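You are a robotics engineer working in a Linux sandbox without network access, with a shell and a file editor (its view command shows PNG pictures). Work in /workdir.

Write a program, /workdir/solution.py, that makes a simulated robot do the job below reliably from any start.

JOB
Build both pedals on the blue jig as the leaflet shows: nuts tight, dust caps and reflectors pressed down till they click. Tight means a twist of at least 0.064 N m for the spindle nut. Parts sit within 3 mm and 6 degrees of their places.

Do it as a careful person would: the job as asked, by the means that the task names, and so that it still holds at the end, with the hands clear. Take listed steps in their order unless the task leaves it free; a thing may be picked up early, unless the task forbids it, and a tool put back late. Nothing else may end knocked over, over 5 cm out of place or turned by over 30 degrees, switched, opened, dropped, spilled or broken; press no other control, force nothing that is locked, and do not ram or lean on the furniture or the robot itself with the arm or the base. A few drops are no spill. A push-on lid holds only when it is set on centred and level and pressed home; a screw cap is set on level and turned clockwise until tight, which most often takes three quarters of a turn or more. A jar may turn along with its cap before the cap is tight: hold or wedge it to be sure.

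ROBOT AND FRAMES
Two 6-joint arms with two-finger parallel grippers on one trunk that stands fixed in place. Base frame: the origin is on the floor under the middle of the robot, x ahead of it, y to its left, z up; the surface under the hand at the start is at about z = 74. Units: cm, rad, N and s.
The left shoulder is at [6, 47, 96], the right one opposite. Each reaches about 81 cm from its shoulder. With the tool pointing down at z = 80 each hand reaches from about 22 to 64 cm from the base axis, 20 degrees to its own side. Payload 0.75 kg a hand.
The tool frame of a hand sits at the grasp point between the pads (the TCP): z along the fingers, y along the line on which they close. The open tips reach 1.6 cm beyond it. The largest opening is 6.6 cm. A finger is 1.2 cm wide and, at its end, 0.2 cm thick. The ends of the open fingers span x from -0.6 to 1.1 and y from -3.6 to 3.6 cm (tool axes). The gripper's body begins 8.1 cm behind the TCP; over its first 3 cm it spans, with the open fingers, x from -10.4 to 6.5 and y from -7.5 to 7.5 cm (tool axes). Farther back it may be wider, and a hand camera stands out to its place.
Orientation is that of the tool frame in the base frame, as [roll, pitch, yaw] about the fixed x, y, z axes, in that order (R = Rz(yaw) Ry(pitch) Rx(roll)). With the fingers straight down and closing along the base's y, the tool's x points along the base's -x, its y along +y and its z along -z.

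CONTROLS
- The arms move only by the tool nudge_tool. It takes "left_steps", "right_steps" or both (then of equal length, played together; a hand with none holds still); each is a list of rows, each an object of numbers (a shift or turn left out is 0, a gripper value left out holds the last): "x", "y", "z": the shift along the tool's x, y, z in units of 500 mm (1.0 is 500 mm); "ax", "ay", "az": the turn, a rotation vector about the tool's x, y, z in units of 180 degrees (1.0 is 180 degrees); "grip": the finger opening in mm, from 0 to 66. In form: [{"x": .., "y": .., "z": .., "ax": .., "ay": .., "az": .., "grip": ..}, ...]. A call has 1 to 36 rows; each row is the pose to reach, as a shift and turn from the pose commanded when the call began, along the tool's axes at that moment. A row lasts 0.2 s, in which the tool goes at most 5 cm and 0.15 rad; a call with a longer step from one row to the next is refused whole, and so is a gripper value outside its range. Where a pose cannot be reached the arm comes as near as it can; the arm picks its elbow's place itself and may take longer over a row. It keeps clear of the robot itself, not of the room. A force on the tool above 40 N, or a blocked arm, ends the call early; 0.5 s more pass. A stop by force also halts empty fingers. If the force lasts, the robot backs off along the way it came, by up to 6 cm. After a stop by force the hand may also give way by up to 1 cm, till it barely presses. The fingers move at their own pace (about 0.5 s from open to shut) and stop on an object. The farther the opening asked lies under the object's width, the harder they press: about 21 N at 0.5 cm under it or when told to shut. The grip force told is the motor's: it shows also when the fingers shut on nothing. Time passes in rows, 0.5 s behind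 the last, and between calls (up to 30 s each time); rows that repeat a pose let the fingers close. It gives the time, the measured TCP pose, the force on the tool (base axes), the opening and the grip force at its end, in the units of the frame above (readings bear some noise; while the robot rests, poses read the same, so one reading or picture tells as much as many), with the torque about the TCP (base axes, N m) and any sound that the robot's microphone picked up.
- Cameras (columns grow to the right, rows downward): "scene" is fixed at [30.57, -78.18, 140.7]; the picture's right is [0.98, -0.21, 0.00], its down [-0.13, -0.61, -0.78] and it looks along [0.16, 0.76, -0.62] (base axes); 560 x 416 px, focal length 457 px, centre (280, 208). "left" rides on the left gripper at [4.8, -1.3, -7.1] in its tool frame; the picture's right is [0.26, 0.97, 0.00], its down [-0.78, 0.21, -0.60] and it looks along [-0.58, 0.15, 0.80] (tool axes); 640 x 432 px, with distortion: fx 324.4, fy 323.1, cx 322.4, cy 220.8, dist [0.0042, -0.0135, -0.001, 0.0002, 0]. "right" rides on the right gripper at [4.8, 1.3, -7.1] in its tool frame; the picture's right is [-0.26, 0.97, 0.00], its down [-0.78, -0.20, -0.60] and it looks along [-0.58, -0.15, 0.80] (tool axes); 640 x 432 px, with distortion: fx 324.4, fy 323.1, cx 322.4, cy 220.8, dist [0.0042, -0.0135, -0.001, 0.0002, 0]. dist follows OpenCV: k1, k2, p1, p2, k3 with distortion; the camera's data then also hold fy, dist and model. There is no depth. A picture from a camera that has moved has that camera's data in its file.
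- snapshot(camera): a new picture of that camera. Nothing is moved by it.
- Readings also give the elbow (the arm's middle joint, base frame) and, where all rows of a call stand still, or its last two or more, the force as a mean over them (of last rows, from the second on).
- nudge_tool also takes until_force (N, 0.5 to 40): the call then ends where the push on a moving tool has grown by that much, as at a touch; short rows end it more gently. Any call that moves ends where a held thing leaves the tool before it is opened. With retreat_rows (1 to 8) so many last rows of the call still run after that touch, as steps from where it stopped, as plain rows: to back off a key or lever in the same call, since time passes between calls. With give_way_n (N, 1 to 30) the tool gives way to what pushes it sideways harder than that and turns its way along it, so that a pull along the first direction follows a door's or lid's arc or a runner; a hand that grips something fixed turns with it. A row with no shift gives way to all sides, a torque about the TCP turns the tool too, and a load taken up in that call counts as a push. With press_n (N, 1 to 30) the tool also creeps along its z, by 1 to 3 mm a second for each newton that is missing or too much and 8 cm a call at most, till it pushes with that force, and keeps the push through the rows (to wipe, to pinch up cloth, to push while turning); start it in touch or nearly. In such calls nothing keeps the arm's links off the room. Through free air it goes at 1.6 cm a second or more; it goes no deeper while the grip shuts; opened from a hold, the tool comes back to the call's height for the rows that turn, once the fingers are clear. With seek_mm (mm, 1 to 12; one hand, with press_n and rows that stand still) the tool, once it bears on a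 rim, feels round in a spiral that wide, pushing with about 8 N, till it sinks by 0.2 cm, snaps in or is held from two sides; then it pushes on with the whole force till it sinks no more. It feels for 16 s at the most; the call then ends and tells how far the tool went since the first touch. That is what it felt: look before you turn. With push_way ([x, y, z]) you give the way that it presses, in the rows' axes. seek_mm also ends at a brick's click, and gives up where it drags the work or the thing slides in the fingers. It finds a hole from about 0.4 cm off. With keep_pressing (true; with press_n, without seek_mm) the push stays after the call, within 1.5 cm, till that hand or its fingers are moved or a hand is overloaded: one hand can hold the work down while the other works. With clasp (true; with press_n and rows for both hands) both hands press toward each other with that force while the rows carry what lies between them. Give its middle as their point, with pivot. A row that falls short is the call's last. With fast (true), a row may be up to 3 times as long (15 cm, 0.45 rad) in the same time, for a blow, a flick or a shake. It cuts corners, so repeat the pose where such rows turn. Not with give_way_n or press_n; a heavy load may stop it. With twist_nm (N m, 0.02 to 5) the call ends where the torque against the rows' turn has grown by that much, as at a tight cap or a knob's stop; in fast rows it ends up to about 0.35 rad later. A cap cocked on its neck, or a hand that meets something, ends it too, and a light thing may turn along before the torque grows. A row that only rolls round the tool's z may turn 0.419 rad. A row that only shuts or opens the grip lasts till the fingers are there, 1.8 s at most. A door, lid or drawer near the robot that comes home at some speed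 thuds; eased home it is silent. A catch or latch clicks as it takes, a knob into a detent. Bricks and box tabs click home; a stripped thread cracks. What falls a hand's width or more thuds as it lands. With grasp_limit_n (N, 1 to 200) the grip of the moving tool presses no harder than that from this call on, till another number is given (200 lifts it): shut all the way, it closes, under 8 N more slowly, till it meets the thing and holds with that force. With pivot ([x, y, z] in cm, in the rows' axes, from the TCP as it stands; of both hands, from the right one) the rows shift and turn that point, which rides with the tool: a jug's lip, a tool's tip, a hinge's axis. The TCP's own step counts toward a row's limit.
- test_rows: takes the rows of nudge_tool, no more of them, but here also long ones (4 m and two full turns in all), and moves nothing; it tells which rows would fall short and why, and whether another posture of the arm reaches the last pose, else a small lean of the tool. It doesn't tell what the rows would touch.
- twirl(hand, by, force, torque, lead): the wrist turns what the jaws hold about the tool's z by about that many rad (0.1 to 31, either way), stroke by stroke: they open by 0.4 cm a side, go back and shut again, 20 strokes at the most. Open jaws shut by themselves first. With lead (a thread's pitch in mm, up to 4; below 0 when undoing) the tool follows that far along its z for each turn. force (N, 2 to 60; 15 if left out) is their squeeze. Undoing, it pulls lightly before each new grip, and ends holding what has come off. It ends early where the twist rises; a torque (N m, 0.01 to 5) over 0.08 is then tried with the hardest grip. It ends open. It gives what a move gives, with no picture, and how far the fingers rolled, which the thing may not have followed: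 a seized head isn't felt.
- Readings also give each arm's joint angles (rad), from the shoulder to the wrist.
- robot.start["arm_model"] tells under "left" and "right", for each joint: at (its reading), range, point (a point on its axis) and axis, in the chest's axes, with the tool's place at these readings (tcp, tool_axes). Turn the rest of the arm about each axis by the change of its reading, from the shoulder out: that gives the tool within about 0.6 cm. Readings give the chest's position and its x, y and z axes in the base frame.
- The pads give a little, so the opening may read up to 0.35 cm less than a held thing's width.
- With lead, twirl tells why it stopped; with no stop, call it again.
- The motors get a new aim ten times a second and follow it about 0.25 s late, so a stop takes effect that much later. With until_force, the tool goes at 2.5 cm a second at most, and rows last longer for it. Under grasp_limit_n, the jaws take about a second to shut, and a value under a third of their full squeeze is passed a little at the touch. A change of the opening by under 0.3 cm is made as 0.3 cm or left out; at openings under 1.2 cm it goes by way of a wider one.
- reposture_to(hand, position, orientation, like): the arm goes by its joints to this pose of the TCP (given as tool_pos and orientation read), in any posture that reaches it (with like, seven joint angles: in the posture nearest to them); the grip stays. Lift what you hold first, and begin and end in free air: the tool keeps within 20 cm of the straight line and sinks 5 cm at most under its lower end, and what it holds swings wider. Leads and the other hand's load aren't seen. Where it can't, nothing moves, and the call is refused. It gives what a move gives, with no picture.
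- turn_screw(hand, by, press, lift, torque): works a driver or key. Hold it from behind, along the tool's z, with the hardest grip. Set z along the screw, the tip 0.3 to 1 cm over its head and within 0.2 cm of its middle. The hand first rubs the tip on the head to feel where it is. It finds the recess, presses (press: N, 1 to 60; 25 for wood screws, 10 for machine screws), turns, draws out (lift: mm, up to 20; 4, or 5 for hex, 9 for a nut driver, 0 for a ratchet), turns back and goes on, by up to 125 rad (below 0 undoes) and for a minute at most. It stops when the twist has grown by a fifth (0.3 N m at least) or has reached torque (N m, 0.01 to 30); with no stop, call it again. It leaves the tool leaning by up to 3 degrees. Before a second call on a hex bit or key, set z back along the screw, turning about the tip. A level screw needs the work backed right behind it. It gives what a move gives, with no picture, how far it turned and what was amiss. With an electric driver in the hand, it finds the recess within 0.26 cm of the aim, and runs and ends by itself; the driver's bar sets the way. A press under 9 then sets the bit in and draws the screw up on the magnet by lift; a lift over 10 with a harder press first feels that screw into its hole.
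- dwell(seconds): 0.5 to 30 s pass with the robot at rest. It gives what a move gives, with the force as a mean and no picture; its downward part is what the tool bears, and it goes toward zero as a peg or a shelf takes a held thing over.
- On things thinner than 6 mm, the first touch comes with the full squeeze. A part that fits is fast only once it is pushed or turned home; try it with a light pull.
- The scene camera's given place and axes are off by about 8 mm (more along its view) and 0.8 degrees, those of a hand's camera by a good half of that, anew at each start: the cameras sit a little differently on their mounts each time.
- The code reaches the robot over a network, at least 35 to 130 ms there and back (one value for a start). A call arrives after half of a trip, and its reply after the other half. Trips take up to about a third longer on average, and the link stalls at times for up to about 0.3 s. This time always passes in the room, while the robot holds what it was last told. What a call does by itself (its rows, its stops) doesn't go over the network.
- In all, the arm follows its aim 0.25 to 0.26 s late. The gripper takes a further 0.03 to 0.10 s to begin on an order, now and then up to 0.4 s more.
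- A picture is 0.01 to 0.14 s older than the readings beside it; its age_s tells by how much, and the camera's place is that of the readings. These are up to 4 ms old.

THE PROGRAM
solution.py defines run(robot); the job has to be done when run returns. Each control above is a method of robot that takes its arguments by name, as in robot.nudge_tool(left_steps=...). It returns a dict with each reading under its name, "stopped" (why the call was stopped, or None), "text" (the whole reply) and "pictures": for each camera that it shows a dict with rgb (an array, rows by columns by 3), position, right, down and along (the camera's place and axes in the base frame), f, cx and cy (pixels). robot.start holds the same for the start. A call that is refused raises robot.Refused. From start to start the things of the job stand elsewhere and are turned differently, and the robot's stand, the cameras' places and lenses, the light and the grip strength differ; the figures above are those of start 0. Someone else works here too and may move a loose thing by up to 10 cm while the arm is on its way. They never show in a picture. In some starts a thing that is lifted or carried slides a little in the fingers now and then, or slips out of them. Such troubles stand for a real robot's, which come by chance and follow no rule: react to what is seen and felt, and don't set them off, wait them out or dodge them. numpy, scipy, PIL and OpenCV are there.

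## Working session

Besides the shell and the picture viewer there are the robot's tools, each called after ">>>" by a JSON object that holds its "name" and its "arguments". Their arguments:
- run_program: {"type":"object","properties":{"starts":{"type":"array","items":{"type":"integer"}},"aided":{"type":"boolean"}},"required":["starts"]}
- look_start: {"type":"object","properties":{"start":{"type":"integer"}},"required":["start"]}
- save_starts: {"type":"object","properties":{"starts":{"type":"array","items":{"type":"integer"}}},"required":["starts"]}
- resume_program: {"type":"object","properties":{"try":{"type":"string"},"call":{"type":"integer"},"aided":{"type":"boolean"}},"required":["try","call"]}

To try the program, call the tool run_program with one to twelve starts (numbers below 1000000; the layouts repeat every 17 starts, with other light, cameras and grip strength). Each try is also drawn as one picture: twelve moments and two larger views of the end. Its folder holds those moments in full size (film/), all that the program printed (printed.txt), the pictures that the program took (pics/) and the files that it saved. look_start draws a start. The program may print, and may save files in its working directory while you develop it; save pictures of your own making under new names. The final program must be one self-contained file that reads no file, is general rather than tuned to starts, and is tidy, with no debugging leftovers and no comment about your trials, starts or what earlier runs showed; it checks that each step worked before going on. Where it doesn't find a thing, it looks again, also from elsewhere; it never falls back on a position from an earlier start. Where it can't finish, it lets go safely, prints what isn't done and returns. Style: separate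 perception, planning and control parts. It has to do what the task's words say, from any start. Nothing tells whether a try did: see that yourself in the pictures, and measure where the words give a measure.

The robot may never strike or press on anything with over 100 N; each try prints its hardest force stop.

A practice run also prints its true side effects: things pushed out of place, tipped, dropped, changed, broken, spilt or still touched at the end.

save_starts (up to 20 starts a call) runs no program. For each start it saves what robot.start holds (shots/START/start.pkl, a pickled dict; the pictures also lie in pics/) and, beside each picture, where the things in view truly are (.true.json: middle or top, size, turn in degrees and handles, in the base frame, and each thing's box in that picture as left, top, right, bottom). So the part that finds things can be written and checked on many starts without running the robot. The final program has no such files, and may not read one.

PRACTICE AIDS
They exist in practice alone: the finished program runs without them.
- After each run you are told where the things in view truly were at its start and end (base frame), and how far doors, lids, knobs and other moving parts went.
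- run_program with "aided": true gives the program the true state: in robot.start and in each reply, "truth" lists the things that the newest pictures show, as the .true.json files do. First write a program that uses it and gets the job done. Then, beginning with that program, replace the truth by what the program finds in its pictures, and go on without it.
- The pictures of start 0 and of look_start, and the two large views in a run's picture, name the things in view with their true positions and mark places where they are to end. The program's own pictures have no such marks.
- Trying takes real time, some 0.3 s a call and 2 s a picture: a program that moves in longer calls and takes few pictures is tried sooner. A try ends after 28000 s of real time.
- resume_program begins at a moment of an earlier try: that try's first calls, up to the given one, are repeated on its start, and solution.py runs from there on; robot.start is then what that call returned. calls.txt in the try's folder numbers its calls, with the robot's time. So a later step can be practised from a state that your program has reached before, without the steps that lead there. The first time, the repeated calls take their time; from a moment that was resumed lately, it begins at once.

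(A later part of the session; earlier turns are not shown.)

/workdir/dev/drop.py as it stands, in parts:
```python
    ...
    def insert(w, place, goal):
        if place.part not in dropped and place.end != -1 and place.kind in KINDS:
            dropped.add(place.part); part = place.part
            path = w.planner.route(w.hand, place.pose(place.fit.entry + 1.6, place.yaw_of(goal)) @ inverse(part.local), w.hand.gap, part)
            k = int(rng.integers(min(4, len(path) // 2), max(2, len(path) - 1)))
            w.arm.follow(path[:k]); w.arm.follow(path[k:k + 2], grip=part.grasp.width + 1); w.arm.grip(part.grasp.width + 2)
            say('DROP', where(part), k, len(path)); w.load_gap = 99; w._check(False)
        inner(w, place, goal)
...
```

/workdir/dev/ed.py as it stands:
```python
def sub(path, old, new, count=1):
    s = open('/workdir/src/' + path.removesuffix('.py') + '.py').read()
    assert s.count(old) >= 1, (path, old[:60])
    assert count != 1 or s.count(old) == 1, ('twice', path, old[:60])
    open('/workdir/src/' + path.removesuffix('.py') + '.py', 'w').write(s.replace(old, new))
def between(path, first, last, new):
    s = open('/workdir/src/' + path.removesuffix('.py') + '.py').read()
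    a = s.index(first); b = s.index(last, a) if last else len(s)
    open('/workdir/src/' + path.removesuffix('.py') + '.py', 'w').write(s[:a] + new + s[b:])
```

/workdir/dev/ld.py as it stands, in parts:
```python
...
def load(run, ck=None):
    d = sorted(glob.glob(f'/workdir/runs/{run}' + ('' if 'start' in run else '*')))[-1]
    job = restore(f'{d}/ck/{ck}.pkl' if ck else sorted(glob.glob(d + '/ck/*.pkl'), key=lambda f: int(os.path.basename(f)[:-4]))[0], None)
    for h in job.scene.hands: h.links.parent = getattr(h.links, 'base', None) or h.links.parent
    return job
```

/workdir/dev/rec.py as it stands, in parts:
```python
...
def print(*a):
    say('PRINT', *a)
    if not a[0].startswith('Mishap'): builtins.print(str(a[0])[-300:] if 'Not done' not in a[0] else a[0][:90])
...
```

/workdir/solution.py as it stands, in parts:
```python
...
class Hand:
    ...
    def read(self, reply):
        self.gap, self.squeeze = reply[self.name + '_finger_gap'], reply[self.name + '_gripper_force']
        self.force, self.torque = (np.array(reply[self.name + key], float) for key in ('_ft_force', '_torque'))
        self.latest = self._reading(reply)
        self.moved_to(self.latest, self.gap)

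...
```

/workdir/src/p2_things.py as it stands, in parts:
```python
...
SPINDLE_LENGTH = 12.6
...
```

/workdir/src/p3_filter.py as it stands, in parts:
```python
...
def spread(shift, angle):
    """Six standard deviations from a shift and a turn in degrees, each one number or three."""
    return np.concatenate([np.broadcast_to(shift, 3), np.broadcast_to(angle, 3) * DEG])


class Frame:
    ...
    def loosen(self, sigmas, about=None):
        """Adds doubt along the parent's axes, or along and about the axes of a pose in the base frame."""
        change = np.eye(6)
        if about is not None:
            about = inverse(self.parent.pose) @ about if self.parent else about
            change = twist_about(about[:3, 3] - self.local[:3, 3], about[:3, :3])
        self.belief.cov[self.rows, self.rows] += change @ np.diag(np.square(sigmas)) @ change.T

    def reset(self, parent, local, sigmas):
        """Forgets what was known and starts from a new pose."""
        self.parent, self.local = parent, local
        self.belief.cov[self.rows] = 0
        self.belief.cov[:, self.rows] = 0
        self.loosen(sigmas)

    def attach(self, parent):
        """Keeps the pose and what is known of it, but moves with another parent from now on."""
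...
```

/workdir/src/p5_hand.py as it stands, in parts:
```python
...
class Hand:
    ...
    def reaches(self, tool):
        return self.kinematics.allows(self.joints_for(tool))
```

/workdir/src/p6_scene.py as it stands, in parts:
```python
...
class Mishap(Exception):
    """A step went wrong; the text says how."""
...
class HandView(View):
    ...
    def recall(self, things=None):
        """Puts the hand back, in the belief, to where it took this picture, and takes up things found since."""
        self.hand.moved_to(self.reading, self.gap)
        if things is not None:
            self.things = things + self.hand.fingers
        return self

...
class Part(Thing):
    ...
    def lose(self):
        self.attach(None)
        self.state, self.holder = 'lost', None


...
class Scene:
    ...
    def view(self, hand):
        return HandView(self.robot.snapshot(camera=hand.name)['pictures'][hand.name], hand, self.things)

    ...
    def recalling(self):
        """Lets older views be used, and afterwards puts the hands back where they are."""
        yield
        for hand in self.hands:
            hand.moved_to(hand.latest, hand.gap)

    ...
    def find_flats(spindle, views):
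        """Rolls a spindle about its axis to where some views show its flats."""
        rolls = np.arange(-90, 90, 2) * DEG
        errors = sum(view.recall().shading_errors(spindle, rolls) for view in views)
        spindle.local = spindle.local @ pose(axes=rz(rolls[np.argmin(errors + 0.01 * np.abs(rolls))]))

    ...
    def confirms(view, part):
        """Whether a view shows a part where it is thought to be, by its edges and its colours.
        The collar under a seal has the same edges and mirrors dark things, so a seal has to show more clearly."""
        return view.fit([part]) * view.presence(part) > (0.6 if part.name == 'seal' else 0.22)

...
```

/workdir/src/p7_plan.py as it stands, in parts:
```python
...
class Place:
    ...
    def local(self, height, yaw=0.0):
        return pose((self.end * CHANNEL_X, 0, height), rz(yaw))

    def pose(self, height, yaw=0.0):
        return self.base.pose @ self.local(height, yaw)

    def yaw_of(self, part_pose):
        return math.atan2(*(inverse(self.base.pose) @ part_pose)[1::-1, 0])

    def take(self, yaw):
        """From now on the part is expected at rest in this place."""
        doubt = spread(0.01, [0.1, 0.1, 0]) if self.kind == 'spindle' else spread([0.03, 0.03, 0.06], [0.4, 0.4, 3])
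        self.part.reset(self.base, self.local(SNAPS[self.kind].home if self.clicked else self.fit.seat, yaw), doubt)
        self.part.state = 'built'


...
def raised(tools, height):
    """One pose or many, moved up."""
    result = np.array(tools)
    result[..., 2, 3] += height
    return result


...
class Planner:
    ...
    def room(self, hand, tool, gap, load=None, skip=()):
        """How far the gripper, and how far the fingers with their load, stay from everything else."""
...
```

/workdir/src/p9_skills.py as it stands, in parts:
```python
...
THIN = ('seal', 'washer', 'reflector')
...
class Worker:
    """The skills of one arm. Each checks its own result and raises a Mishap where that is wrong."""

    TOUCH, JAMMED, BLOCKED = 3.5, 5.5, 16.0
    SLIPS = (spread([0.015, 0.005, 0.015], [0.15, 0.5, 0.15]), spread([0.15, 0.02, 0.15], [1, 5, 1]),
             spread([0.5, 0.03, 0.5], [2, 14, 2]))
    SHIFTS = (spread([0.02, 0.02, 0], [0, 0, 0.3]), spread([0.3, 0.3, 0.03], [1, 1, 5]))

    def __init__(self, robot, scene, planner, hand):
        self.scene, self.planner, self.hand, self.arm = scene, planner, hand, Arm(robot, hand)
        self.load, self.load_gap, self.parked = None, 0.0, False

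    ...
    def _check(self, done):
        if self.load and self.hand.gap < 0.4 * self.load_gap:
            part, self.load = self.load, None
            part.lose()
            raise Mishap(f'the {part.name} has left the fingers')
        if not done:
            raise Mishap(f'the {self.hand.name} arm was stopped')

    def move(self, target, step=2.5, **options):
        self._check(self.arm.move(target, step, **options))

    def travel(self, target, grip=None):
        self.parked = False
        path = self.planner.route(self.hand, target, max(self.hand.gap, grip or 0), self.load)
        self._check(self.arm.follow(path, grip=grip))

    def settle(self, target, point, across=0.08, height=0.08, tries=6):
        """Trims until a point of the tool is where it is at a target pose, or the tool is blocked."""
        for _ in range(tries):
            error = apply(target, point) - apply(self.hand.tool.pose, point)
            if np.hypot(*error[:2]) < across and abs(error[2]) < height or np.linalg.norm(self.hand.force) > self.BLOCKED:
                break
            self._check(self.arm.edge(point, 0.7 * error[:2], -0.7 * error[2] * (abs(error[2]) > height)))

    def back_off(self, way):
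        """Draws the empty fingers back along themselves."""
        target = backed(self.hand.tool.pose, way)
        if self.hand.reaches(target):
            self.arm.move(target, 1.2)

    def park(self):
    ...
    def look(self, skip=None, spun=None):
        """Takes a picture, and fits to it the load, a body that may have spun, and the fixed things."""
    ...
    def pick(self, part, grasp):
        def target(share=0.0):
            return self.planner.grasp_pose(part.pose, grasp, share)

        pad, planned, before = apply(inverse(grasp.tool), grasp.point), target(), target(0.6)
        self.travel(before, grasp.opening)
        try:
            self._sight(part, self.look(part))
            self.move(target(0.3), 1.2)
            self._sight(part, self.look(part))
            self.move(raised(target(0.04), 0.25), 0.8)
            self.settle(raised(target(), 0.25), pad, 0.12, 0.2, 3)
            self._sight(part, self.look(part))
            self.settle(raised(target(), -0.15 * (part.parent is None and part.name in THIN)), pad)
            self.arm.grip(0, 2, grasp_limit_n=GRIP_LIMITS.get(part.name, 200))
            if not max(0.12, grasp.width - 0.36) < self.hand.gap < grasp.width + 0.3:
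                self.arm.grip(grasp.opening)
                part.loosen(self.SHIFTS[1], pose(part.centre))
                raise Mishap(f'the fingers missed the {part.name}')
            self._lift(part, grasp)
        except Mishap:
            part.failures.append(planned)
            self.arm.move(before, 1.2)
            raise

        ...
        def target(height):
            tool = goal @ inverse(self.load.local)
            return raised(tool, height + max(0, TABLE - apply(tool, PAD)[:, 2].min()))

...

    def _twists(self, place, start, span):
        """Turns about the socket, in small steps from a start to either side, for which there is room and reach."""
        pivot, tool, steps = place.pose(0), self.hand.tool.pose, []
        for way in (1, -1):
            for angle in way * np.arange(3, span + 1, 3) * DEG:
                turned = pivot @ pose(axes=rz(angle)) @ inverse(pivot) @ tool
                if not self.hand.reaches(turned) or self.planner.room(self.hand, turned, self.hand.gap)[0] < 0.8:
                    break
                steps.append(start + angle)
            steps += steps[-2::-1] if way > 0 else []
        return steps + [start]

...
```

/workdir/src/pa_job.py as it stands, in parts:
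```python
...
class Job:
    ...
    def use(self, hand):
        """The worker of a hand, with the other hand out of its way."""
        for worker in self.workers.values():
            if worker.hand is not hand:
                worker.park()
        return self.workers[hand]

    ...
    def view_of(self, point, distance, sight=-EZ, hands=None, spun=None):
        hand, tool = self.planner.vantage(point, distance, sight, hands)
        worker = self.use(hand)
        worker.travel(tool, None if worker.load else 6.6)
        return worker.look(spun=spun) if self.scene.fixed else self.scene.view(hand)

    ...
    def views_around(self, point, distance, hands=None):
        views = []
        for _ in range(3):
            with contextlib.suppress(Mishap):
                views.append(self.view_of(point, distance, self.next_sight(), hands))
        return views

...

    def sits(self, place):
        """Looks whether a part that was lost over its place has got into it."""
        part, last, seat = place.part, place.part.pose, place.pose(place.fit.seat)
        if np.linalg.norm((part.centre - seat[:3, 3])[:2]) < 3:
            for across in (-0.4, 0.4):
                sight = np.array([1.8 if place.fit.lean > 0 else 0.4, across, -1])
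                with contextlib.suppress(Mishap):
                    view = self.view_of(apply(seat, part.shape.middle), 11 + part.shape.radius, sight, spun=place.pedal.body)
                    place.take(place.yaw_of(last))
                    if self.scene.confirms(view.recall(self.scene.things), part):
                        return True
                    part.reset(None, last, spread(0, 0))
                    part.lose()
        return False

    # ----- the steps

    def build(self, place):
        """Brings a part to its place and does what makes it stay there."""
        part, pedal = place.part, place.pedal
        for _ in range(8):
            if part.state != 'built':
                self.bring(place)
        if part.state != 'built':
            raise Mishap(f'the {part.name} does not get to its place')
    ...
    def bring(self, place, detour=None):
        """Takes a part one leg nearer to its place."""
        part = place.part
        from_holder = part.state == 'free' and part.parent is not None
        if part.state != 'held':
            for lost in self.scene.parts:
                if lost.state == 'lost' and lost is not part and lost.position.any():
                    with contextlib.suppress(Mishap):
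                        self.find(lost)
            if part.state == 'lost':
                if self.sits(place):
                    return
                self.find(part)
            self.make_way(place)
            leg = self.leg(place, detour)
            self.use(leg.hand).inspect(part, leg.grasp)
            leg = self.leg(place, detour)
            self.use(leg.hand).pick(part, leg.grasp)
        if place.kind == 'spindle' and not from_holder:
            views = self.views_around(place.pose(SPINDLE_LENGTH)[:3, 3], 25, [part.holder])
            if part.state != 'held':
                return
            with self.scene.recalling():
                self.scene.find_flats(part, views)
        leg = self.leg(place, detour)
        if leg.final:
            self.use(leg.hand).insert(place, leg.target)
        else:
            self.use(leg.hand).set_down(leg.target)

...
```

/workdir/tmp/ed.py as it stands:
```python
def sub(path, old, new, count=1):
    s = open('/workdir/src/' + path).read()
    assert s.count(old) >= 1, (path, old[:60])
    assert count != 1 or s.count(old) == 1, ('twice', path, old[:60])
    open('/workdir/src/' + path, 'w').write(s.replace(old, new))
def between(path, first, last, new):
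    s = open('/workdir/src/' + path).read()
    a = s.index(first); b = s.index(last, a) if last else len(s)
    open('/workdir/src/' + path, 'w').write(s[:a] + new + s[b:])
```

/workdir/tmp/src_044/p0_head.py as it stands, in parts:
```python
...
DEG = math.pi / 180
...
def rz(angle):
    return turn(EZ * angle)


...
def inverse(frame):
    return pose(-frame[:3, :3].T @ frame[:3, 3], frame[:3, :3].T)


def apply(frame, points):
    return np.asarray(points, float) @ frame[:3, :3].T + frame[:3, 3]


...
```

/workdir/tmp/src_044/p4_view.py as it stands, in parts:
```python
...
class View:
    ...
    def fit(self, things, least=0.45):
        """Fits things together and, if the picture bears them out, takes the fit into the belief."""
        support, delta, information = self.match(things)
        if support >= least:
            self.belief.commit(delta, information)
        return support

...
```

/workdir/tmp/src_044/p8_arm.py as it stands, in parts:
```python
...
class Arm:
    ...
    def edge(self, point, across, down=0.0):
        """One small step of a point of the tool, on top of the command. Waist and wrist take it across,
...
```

```bash
cd /workdir; cat src/p8_arm.py; cat tmp/y1.py; cat dev/ms.sh; cat dev/drop.py; cat dev/stop_on.py
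```

```text
# ======================================================================================
# Control: moving one soft arm
# ======================================================================================

class Arm:
    """Moves a hand. Every joint trails its command by its sag and friction, so the command leads it by that much."""

    STIFFNESS = np.array([60.0, 260.0, 285.0, 77.0, 120.0, 10.0])

    def __init__(self, robot, hand):
        self.robot, self.hand, self.kinematics = robot, hand, hand.kinematics
        self.command = hand.read_pose
        self.heading = np.zeros(6)
        self.learned = {-1: np.zeros(6), 1: np.zeros(6)}
        self.reply, self.clicks = {}, 0

    def _band(self, q, heading):
        """The lead at which each joint starts to move in its heading; for a heading of 0, its sag."""
        _, points, lines = self.kinematics.forward(q)
        centres = np.array([points[2] / 2, (points[2] + points[3]) / 2, points[3] + 8 * self.kinematics.sign * lines[5]])
        shoulder = np.sum(np.cross(centres, -EZ) @ lines[1]) * 0.088
        elbow = np.sum(np.cross(centres[1:] - points[2], -EZ) @ lines[2]) * 0.088
        sag = np.array([0, -2.4 - 2.25 * shoulder, -1.6 * elbow, 0, -3.5, 0]) / 1000
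        friction = np.array([3, 6.5 + abs(shoulder), 6, 0.5, 0.7, 1]) / 1000
        ahead, back = (1 + heading) / 2, (1 - heading) / 2
        return sag + heading * friction + ahead * self.learned[1] + back * self.learned[-1]

    def _send(self, commands, grip, options):
        """Plays joint commands as rows; tells whether the call ran to its end."""
        poses = [self.command]
        for q in commands:
            last, target = poses[-1], shifted(self.kinematics.forward(q)[0], self.hand.shoulder)
            count = max(1, math.ceil(steps_between(last, target, 4.8, 0.145)))
            poses += [blend(last, target, (k + 1) / count) for k in range(count)]
        for first in range(1, len(poses), 36):
            rows = []
            for target in poses[first:first + 36]:
                local = inverse(self.command) @ target
                values = np.concatenate([local[:3, 3] / 50, turn_vector(local[:3, :3]) / math.pi])
                rows.append(dict(zip(('x', 'y', 'z', 'ax', 'ay', 'az'), map(float, values))))
                if grip is not None:
                    rows[-1]['grip'] = float(np.clip(10 * grip, 0, 66))
            self._take(self.robot.nudge_tool(**{self.hand.name + '_steps': rows}, **options), target)
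            if self.reply['stopped'] or any('out of reach' in key for key in self.reply):
                self._take_up_command()
                return False
        return True

    def _take(self, reply, command):
        self.reply, self.command = reply, command
        self.clicks += any(word in str(reply.get('heard')) for word in ('snap', 'click'))
        self.hand.read(reply)

    def _take_up_command(self):
        """After a call that ended early the command is unknown, so it is set anew where the arm stands."""
        self.heading, self.command = np.zeros(6), self.hand.latest
        q = self.hand.joints + self._band(self.hand.joints, self.heading)
        target = shifted(self.kinematics.forward(q)[0], self.hand.shoulder)
        with contextlib.suppress(self.robot.Refused):
            self._take(self.robot.reposture_to(
                hand=self.hand.name, position=target[:3, 3].tolist(), like=np.insert(q, 2, 0.0).tolist(),
                orientation=Rotation.from_matrix(target[:3, :3]).as_euler('xyz').tolist()), target)

    def follow(self, path, grip=None, rest=1, free=True, **options):
        """Takes the joints through a path of readings; in free air it learns from where they end."""
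        start = previous = self.hand.joints
        commands = []
        for q in path:
            self.heading = np.where(np.abs(q - previous) > 2e-4, np.sign(q - previous), self.heading)
            commands.append(q + self._band(q, self.heading))
            previous = q
        done = self._send(commands + commands[-1:] * rest, grip, options)
        if done and free:
            miss = np.clip(previous - self.hand.joints, -0.01, 0.01) * ((self.hand.joints - start) * self.heading > 0.01)
            for way in (-1, 1):
                self.learned[way] += np.where(self.heading == way, miss * [0.1, 0.3, 0.1, 0.03, 0.05, 0.03], 0)
        return done

    @property
    def commanded(self):
        return self.kinematics.solve(shifted(self.command, -self.hand.shoulder))

    def move(self, target, step=2.5, **options):
        return self.follow(straight(self.hand, self.hand.tool.pose, target, step), **options)

    def grip(self, opening, rows=1, **options):
        """Opens or shuts the fingers while the arm keeps its command."""
        return self._send([self.commanded] * rows, opening, options)

    def wait(self):
        self._take(self.robot.dwell(seconds=0.5), self.command)

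    def edge(self, point, across, down=0.0):
        """One small step of a point of the tool, on top of the command. Waist and wrist take it across,
        since they have little friction; the whole arm takes it down."""
        q, command = self.hand.joints, self.commanded
        jacobian, shares = self.kinematics.jacobian(q, point), np.array([1, 0, 0.15, 0.4, 1, 0])
        columns = jacobian[:2] * shares
        step = columns.T @ np.linalg.solve(columns @ columns.T + np.eye(2), across) * shares
        if down:
            sink = np.linalg.solve(jacobian.T @ jacobian + 0.002 * np.eye(6), -down * jacobian[2])
            self.heading = np.sign(sink)
            slack = (self._band(q, self.heading) - (command - q))[1] * self.heading[1]
            step += sink + np.eye(6)[1] * max(slack - 0.004, 0) * self.heading[1]
        return self._send([command + step], None, {})

    def push(self, tool, point, way, forces):
        """With the tool about at a pose, pushes a point of it one way with each of some forces in turn."""
        q = self.hand.joints_for(tool)
        torques = way @ self.kinematics.jacobian(q, point)[:3] / 100
        self.heading = np.sign(torques)
        return self._send([q + self._band(q, self.heading) + torques * force / self.STIFFNESS for force in forces], None, {})


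import sys; sys.path.insert(0, '/workdir/dev')
from fd import *
def held_views(name, limit=4, after=0):
    run = '/workdir/runs/' + name; out = []; last = -99
    for line in open(run + '/log.txt'):
        m = re.match(r'#(\d+)   track spindle ([\d.]+)/\d+ \(array\(\[(.*?)\]\), array\(\[(.*?)\]\)\)', line)
        if m:
            n = int(m[1]); 
            if n - last > 12 and 'pickflag' in globals(): pass
            out.append((n, pose(np.array(eval(m[3])), turn(np.array(eval(m[4])) * DEG))))
    return out
def prep(name, n, local):
    cks = sorted(int(os.path.basename(f)[:-4]) for f in glob.glob(f'/workdir/runs/{name}/ck/*.pkl')); ck = max(c for c in cks if c <= n)
    job, (view,) = case(name, ck, n, n); sc = job.scene
    part = sc.kits[view.hand.side][0]; part.shape = SHAPES['spindle']; part.reset(view.hand.tool, local, spread(0.03, 1)); part.state = 'held'
    view.recall(sc.things); s = view.fit([part]); return job, view, part, s
def profile(view, part):
    before, scores = part.local, []
    for yaw in np.arange(0, 180, 5) * DEG:
        part.local = before @ pose(axes=rz(yaw)); zero = view.belief.zero()
        o = view.outlines([part], zero, 1.5)[0]; k = (o.points[:, 2] < 1.9) & (o.points[:, 2] > 1.19) & (np.hypot(*o.points[:, :2].T) > 0.72)
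        o = Outline(part, *(a[k] for a in (o.points, o.normals, o.steps, o.creases)))
        px = view._motion(o, zero)[0]
        along, score = view._response(o, px[:, None] + np.array([-0.5, 0, 0.5])[:, None] * o.normals[:, None], 0.8)
        scores.append(score.max(1).sum() / (len(px) + 5))
    part.local = before
    return np.array(scores)
if __name__ == '__main__':
  ims = []
  for name, ns in [('045_start113', (42, 106, 108, 110)), ('045_start114', (48, 94, 96, 98)), ('045_start115', (42, 84, 86, 88)), ('045_start116', (47, 91, 93, 95)), ('045_start118', (100, 129, 131, 350, 379, 381)), ('045_start119', (42, 80, 82, 480))]:
    hv = dict(held_views(name))
    for n in ns:
        if n not in hv: print('no', name, n); continue
        job, view, part, s = prep(name, n, hv[n]); p = profile(view, part); k = p.argmax()
        print(name, n, '%.2f' % s, 'best %3d' % (5 * k), ''.join(str(min(9, int(10 * v / p.max() * .99))) for v in p), '%.2f' % p.max())
        part.local = part.local @ pose(axes=rz(5 * k * DEG)); c = view.pixels(apply(part.pose, 1.5 * EZ)).astype(int)
        im = view.rgb.copy(); z = 3; x, y = max(c[0] - 55, 0), max(c[1] - 45, 0); im = cv2.resize(((im[y:y + 90, x:x + 110] / 255.) ** .7 * 255).astype(np.uint8), None, fx=z, fy=z, interpolation=cv2.INTER_CUBIC)
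        for o in view.outlines([part], view.belief.zero(), 2.5):
            for q in view._motion(o, view.belief.zero())[0]: cv2.circle(im, tuple((((q - [x, y] + .5) * z - .5) * 16).astype(int).tolist()), 12, (255, 255, 0), -1, cv2.LINE_AA, 4)
        ims.append(label(im, f'{name[-3:]} {n}'))
  sheet(ims, 5, 1)
#!/bin/sh
# ms.sh RUN_startK [n] : condensed story
grep -E "MISHAP|STOP|DROP|FIND|leads|flats|spot|plan|END|Traceback|PICK|INSERT|SET_DOWN|heard" runs/$1/log.txt | grep -v "^#27 spot\|neither hand" | sed 's/pt \[//; s/ skew//; s/ way//; s/array(//g; s/\[(.*//; s/  */ /g; s/spindle/sp/' | awk '/ plan /{p=$0; next} /PICK|INSERT|SET_DOWN/{print p " " $2; next} {print}' | cut -c1-150 | head -${2:-40}
def prepare(job):
    """practice of the recovery: some parts are let go once on their way"""
    seed = int(abs(job.robot.start['left_tool_pos'][0] * 1e4 + job.robot.start['pictures']['left']['f'] * 1e3)); rng = np.random.default_rng(seed + SALT); side = 1 if seed % 2 else -1
    dropped = set()
    def some(r, j): j.places = [p for p in j.places if (BOTH or p.pedal.side == side) and Job.STEPS.index(p.kind) <= Job.STEPS.index(LAST)]
    hook(Job, 'explore', after=some)
    Job.tighten = lambda j, place: None
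    Job.straighten = lambda j, pedal: None
    inner = Worker.insert
    def insert(w, place, goal):
        if place.part not in dropped and place.end != -1 and place.kind in KINDS:
            dropped.add(place.part); part = place.part
            path = w.planner.route(w.hand, place.pose(place.fit.entry + 1.6, place.yaw_of(goal)) @ inverse(part.local), w.hand.gap, part)
            k = int(rng.integers(min(4, len(path) // 2), max(2, len(path) - 1)))
            w.arm.follow(path[:k]); w.arm.follow(path[k:k + 2], grip=part.grasp.width + 1); w.arm.grip(part.grasp.width + 2)
            say('DROP', where(part), k, len(path)); w.load_gap = 99; w._check(False)
        inner(w, place, goal)
    Worker.insert = insert
    def stop(*a):
        if REC.clock > LIMIT: raise Halt
    hook(Job, 'build', before=stop); hook(Job, 'find', before=stop)
def prepare(job):
    seen = []
    inner = Mishap.__init__
    def m(s, *a):
        inner(s, *a); seen.append(a)
    Mishap.__init__ = m
    def stop(*a):
        if len(seen) >= globals().get('MAX_MISHAPS', 8): raise Halt
    hook(Job, 'build', before=stop)
```

```bash
cd /workdir/dev; python - <<'EOF'
from ed import *
between('pa_job', "    def sits(self, place):", "    # ----- the steps", '''    def sits(self, place):
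        """Looks from two sides whether a part that was lost over its place has got into it.
        A spindle has to show in both views, and is still free if it stands on its shoulder."""
        part, last, seat, spindle = place.part, place.part.pose, place.pose(place.fit.seat), place.kind == 'spindle'
        if np.linalg.norm((part.centre - seat[:3, 3])[:2]) > 3:
            return False
        views = []
        for across in (-0.7, 0.7):
            sight = np.array([1.8 if place.fit.lean > 0 else 0.4, across, -1])
            with contextlib.suppress(Mishap):
                views.append(self.view_of(apply(seat, part.shape.middle), 11 + part.shape.radius, sight, spun=place.pedal.body))
        place.take(place.yaw_of(last))
        part.loosen(spread([0, 0, 0.6 * spindle], 0))
        with self.scene.recalling():
            shows = sum(self.scene.confirms(view.recall(self.scene.things), part) for view in views)
        if shows <= spindle:
            part.reset(None, last, spread(0, 0))
            part.lose()
        elif spindle and part.local[2, 3] > place.fit.deep:
            part.attach(None)
            part.state = 'free'
        return part.state != 'lost'

''')
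sub('pa_job', '''        if place.kind == 'spindle' and not from_holder:
            views = self.views_around(place.pose(SPINDLE_LENGTH)[:3, 3], 25, [part.holder])
            if part.state != 'held':
                return
            with self.scene.recalling():
                self.scene.find_flats(part, views)
        leg = self.leg(place, detour)
''', '''        leg = self.leg(place, detour)
        if leg.final and place.kind == 'spindle' and not from_holder:
            self.use(leg.hand).find_flats(leg.target)
            leg = self.leg(place, detour)
''')
sub('p9_skills', '''    def _twists(self, place, start, span):''', '''    def find_flats(self, goal):
        """Looks at the shoulder of the held spindle in several lights, while it hangs upright over its goal."""
        views = []
        for angle in (-25 * DEG, 25 * DEG, 0):
            tool = raised(goal @ pose(axes=rz(angle)) @ inverse(self.load.local), 4.5)
            if not angle or self.hand.reaches(tool) and self.planner.room(self.hand, tool, self.hand.gap)[0] > 1.5:
                self.travel(tool)
                views.append(self.look())
        with self.scene.recalling():
            self.scene.find_flats(self.load, views)

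    def _twists(self, place, start, span):''')
EOF
cd /workdir; grep -n "def between" -A12 dev/ed.py; python - <<'EOF'
import pickle,glob,numpy as np,re
# force just before each shutting grip in run 044
for f in sorted(glob.glob('/workdir/runs/044_start*/calls.pkl'))[:1]:
    calls=[]
    with open(f,'rb') as h:
        try:
            while True: calls.append(pickle.load(h))
        except EOFError: pass
    print(type(calls[0]), len(calls)); print(str(calls[40])[:1500])
EOF
```

```text
6:def between(path, first, last, new):
7-    s = open('/workdir/src/' + path.removesuffix('.py') + '.py').read()
8-    a = s.index(first); b = s.index(last, a) if last else len(s)
9-    open('/workdir/src/' + path.removesuffix('.py') + '.py', 'w').write(s[:a] + new + s[b:])
<class 'tuple'> 825
(41, 'nudge_tool', {'left_steps': [{'x': 0.001715960330998314, 'y': -0.0002508666228116851, 'z': 0.0009093232215823832, 'ax': 0.00044711211101104454, 'ay': 0.0006303884600885561, 'az': -6.101542441178305e-05}]}, {'stopped': None, 'clock': 73.7, 'left_tool_pos': [67.66, 23.26, 81.1], 'left_orientation': [-3.115, 0.677, 2.487], 'left_ft_force': [-1.2, 0.0, 1.7], 'left_torque': [0.06, 0.06, -0.07], 'left_finger_gap': 3.0, 'left_gripper_force': 0.2, 'left_joint angles': [0.293, 0.911, 0.0, 1.11, 0.499, 0.539, -0.728], 'left_elbow': [32.19, 39.1, 109.7], 'right_tool_pos': [29.63, -53.53, 102.67], 'right_orientation': [2.904, 0.021, 1.138], 'right_ft_force': [2.0, -0.3, 0.2], 'right_torque': [0.01, -0.02, 0.0], 'right_finger_gap': 6.6, 'right_gripper_force': 0.0, 'right_joint angles': [-0.211, -0.525, 0.0, 2.192, -0.075, 1.25, 1.805], 'right_elbow': [-3.67, -44.89, 124.9], "left joints allow a turn about the tool's z of": [2.269, -3.665], 'chest position': [0.0, 0.0, 95.99], 'chest axes': [[1.0, 0.0, 0.0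], [0.0, 1.0, 0.0], [0.0, 0.0, 1.0]], 'pictures': {}})
```

```bash
cd /workdir; cat > dev/gf.py <<'EOF'
import pickle,glob,numpy as np,sys
def load(f):
    calls=[]
    with open(f,'rb') as h:
        try:
            while True: calls.append(pickle.load(h))
        except EOFError: pass
    return calls
if __name__=='__main__':
  for f in sorted(glob.glob(f'/workdir/runs/{sys.argv[1]}_start*/calls.pkl')):
    calls=load(f); out=[]; last=None
    for n,name,a,r in calls:
        for s in ('left','right'):
            rows=a.get(s+'_steps')
            if rows and len(rows)==2 and rows[0].get('grip')==0 and 'grasp_limit_n' in a:
                out.append('%.0f'%np.linalg.norm(last[s+'_ft_force'])+'/%.0f'%np.linalg.norm(r[s+'_ft_force']))
        if 'left_ft_force' in r: last=r
    print(f.split('/')[3][-3:],' '.join(out))
EOF
python dev/gf.py 044; python dev/gf.py 046
```

```text
122 7/7 5/2 4/3 2/3 2/2 1/4 4/3 7/4 1/4 3/3 2/1 1/3 3/1 3/5
123 2/3 4/4 1/3 5/3 4/2 3/3 8/7 3/3 4/0 3/0 4/3 2/3 3/6 2/5 3/2 4/2 3/2 4/1 3/4 4/3
124 4/4 3/7 4/2 3/2 2/2 1/1 4/4 2/1 4/3 2/2 1/4 4/2 5/6 5/3 3/3 3/3 6/3 3/1 2/4 1/4 5/3 27/19
125 3/2 1/3 4/0 6/1 4/2 4/2 3/4 3/2 1/1 2/2 1/3 1/1 2/2 1/2 3/4
126 7/6 6/1 3/4 5/2 4/4 4/5 2/5 4/4 1/1 2/4 1/4 6/5 2/4 4/1 4/1 2/3 3/5 3/3 4/4 4/2 1/2
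127 3/3 2/4 2/4 3/1 3/2 3/1 1/1 4/4 2/0 5/2 2/1 2/1 4/4 3/3 2/4 1/2 7/2 4/1 1/2 3/2 3/2
128 3/2 2/2 1/3 3/2 1/4 2/3 4/5 2/4 2/1 3/1 3/5 3/2 2/3 4/6 24/3 7/2 2/4 4/1 1/3 5/2 4/2
129 2/2 8/7 5/3 3/1 6/5 4/2 5/4 3/3 4/6 2/5 2/4 1/3 4/3 2/1 1/3 2/3 1/2 3/2 8/6
130 7/2 3/3 1/3 3/1 1/3 2/2 2/4 3/2 1/3 3/2 3/3 2/5 3/3 2/2 2/5 3/3 5/3 1/2 1/3 5/4
131 4/4 3/6 6/3 5/3 2/5 2/5 5/2 8/6 3/3 1/2 4/2 3/2 3/3 3/4 5/4 4/4 1/1 3/0
112 3/2 3/4
113 8/4 7/1 1/4 5/7 1/4 3/3
114 6/5 1/4 13/11 5/5 5/4
115 3/2 3/9 18/11 3/2
116 2/5 2/4 5/6 7/5
117 5/2 3/3 9/7
118 2/3 3/4 4/5
119 3/3 18/8 30/3 2/3
```

```bash
cd /workdir; python - <<'EOF'
import sys; sys.path.insert(0,'dev')
from gf import *
for k in ('044_start124','044_start128','046_start115'):
    calls=load(f'runs/{k}/calls.pkl'); last=None
    for i,(n,name,a,r) in enumerate(calls):
        for s in ('left','right'):
            rows=a.get(s+'_steps')
            if rows and len(rows)==2 and rows[0].get('grip')==0 and 'grasp_limit_n' in a and np.linalg.norm(last[s+'_ft_force'])>16:
                print(k,n,s)
                for c in calls[i-9:i+3]:
                    if s+'_ft_force' in c[3]: print('   ',c[0],c[3][s+'_tool_pos'],c[3][s+'_ft_force'],c[3][s+'_finger_gap'])
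        if 'left_ft_force' in r: last=r
EOF
dev/ms.sh 044_start124 200 | tail -6; dev/ms.sh 044_start128 200 | sed -n 14,24p
```

```text
044_start124 1465 right
    1456 [46.37, -24.75, 77.55] [-0.6, -0.2, 1.4] 2.4
    1457 [46.35, -24.66, 77.55] [1.1, -0.8, 4.2] 2.37
    1459 [46.35, -24.67, 77.53] [2.4, -1.1, 8.2] 2.37
    1460 [46.36, -24.67, 77.53] [0.1, -2.9, 10.3] 2.34
    1461 [46.37, -24.66, 77.52] [-2.9, -4.1, 13.9] 2.34
    1462 [46.39, -24.66, 77.51] [-6.4, -5.6, 16.9] 2.31
    1463 [46.44, -24.67, 77.5] [-7.7, -7.0, 20.8] 2.28
    1464 [46.46, -24.67, 77.49] [-10.0, -8.3, 23.7] 2.28
    1465 [46.78, -24.42, 77.53] [-3.5, -4.1, 18.1] 0.39
    1466 [46.66, -24.51, 79.67] [5.2, 1.7, -3.7] 0.39
044_start128 998 left
    989 [48.17, 10.32, 76.39] [-6.2, 0.6, 7.8] 3.94
    990 [48.2, 10.33, 76.38] [-5.8, -0.2, 8.2] 3.91
    992 [48.28, 10.31, 76.33] [-9.9, 2.0, 12.9] 3.89
    993 [48.3, 10.32, 76.29] [-9.2, 0.4, 15.2] 3.86
    994 [48.33, 10.31, 76.26] [-10.4, -0.1, 18.0] 3.89
    995 [48.35, 10.34, 76.22] [-9.7, -1.8, 19.3] 3.79
    996 [48.36, 10.33, 76.2] [-11.1, -2.2, 21.8] 3.82
    997 [48.36, 10.37, 76.16] [-9.1, -3.8, 22.4] 3.74
    998 [48.39, 10.39, 75.99] [1.5, -2.5, 0.9] 3.22
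    999 [48.39, 10.38, 76.0] [0.8, -1.2, 1.9] 3.26
    1000 [48.26, 10.18, 76.05] [2.8, -0.8, 1.4] 3.86
046_start115 117 right
    109 [34.33, 2.13, 75.75] [-0.8, -4.2, 3.1] 2.99
    110 [34.29, 2.08, 75.23] [-2.3, -3.7, 2.0] 2.99
    112 [34.27, 2.1, 75.14] [-3.4, -3.8, 5.8] 2.99
    113 [34.33, 2.17, 75.13] [-2.6, -6.2, 7.5] 2.99
    114 [34.34, 2.18, 75.12] [-4.0, -8.4, 9.9] 2.96
    115 [34.37, 2.2, 75.11] [-3.6, -6.0, 11.5] 2.96
    116 [34.39, 2.2, 75.07] [-5.2, -9.0, 15.1] 2.94
    117 [34.87, 2.03, 74.99] [-1.1, -4.3, 10.4] 1.09
    118 [35.12, 2.38, 77.98] [3.6, 2.7, -4.0] 1.09
#1448 spot True reflector free [ 44.3 -21.7 76.2] tilt 90 yaw 37 ['refle 0.86/77']
#1450 spot True reflector free [ 44. -21.7 76.2] tilt 90 yaw 37 ['refle 0.83/98']
#1450 plan 3.8 right final 0. 0. 5.7] 0 0 az 127 lean -42 at [ 46.2 -24.6 76.7] -> az 54 lean 48 at [50.7 -4. 88.3] PICK
#1467 plan 1.0 right final 0. 0. 5.7] 0 0 az 126 lean -42 at [ 46.6 -24.6 79. ] -> az 53 lean 47 at [50.6 -4. 88.6] INSERT
#1494 heard snap
#1525 END t=2157 cpu=326
#276 plan 5.3 left final 0. 0. 8.65] 0 0 az -14 lean 40 at [70.3 24. 84.1] -> az -10 lean 40 at [53.3 8. 88.5] PICK
#293 plan 4.4 left final 0. 0. 8.65] 0 0 az -14 lean 40 at [70.3 23.7 86.7] -> az -11 lean 39 at [53.4 8. 88.6] INSERT
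#316 spot True body free [63.2 -8.1 78.3] tilt 0 yaw 60 ['body 0.71/241']
#316 plan 2.0 right final 0. 0. 8.] 0 0 az 60 lean 47 at [63.2 -8.1 82.5] -> az 80 lean 47 at [53.7 -5.7 86.9] PICK
#331 plan 1.2 right final 0. 0. 8.] 0 0 az 60 lean 47 at [63.1 -8.5 84.9] -> az 80 lean 48 at [53.7 -5.7 86.8] INSERT
#362 plan 0.4 left final 0. 0. 0.25] 0 0 az 61 lean -33 at [44.7 27.7 77.5] -> az -19 lean -33 at [53. 8.2 88.7] PICK
#379 plan 0.3 left final 0. 0. 0.25] 0 0 az 59 lean -33 at [44.8 27.3 80.5] -> az -60 lean -32 at [53.3 8.7 88.7] INSERT
#403 plan 0.5 right final 0. 0. 0.25] 0 0 az -75 lean -33 at [ 45.3 -30.5 77.5] -> az 60 lean -33 at [53.3 -6.3 88.6] PICK
#419 plan 0.4 right final 0. 0. 0.25] 0 0 az -74 lean -32 at [ 45.5 -30.1 80.2] -> az 20 lean -33 at [53. -5.9 88.7] INSERT
#437 plan 0.4 left final 0. 0. 0.1] 0 0 az 81 lean -33 at [43.9 33.4 77.4] -> az -19 lean -33 at [53. 8.2 88.7] PICK
#451 plan 0.3 left final 0. 0. 0.1] 0 0 az 81 lean -33 at [43.9 33.3 80. ] -> az -19 lean -33 at [53. 8.2 88.7] INSERT
```

```bash
cd /workdir/dev; python - <<'EOF'
from ed import *
between('p9_skills', "    def settle(self, target", "    def back_off", '''    def settle(self, target, point, across=0.08, height=0.08, tries=6):
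        """Trims until a point of the tool is where it is at a target pose; a blocked tool eases off instead.
        Gives how far over its aim the point has stayed."""
        for left in range(tries, -1, -1):
            error = apply(target, point) - apply(self.hand.tool.pose, point)
            if np.linalg.norm(self.hand.force) > self.BLOCKED:
                self.move(self.hand.tool.pose, free=False)
                break
            if not left or np.hypot(*error[:2]) < across and abs(error[2]) < height:
                break
            self._check(self.arm.edge(point, 0.7 * error[:2], -0.7 * error[2] * (abs(error[2]) > height)))
        return -error[2]

''')
sub('p9_skills', '''            self.settle(raised(target(), -0.15 * (part.parent is None and part.name in THIN)), pad)
''', '''            if self.settle(raised(target(), -0.15 * (part.parent is None and part.name in THIN)), pad) > 0.6:
                raise Mishap(f'something keeps the fingers from the {part.name}')
''')
sub('p9_skills', "TOUCH, JAMMED, BLOCKED = 3.5, 5.5, 16.0", "TOUCH, JAMMED, BLOCKED = 3.5, 5.5, 14.0")
EOF
cd /workdir; grep -n "settle\|find_flats\|sits" dev/rec.py dev/dry.py; (for k in 3 9; do OMP_NUM_THREADS=1 python dev/dry.py $k > tmp/dry$k.out 2>&1 & done; wait); tail -3 tmp/dry3.out tmp/dry9.out
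```

```text
dev/rec.py:60:    hook(Scene, 'find_flats', before=lambda p, views: say('flats', [int(2 * np.argmin(v.recall().shading_errors(p, np.arange(-90, 90, 2) * DEG)) - 90) for v in views]))
dev/rec.py:65:    hook(Worker, 'settle', after=lambda r, w, T, pt, *a: say('  settled', (apply(w.hand.tool.pose, pt) - apply(T, pt)) * 10, 'F', w.hand.force))tail: option used in invalid context -- 3
```

```bash
cd /workdir; tail -n 3 tmp/dry3.out; tail -n 3 tmp/dry9.out; cat mk.sh; mkdir -p tmp/src_047; cp src/*.py tmp/src_047/; ./mk.sh dev/stop_on.py; sed -i 's/^    def stop(\*a):$/    def stop(*a):/' solution.py; python -c "import ast;ast.parse(open('/workdir/solution.py').read())"; tail -n 12 solution.py
```

```text
Both pedals are built.
Both pedals are built.
#!/bin/bash
cd /workdir; cat src/p*.py dev/rec.py "$@" > solution.py; python -c "import ast;ast.parse(open('solution.py').read())"
    except Halt: pass
    except Exception: say(traceback.format_exc()); print(traceback.format_exc()[-600:])
    say('END t=%.0f cpu=%.0f' % (REC.clock, time.process_time())); checkpoint(job); job.finish()
def prepare(job):
    seen = []
    inner = Mishap.__init__
    def m(s, *a):
        inner(s, *a); seen.append(a)
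    Mishap.__init__ = m
    def stop(*a):
        if len(seen) >= globals().get('MAX_MISHAPS', 8): raise Halt
    hook(Job, 'build', before=stop)
```

```bash
cd /workdir; echo "MAX_MISHAPS = 24" > tmp/max.py; ./mk.sh tmp/max.py dev/stop_on.py
```

```text
(no output)
```

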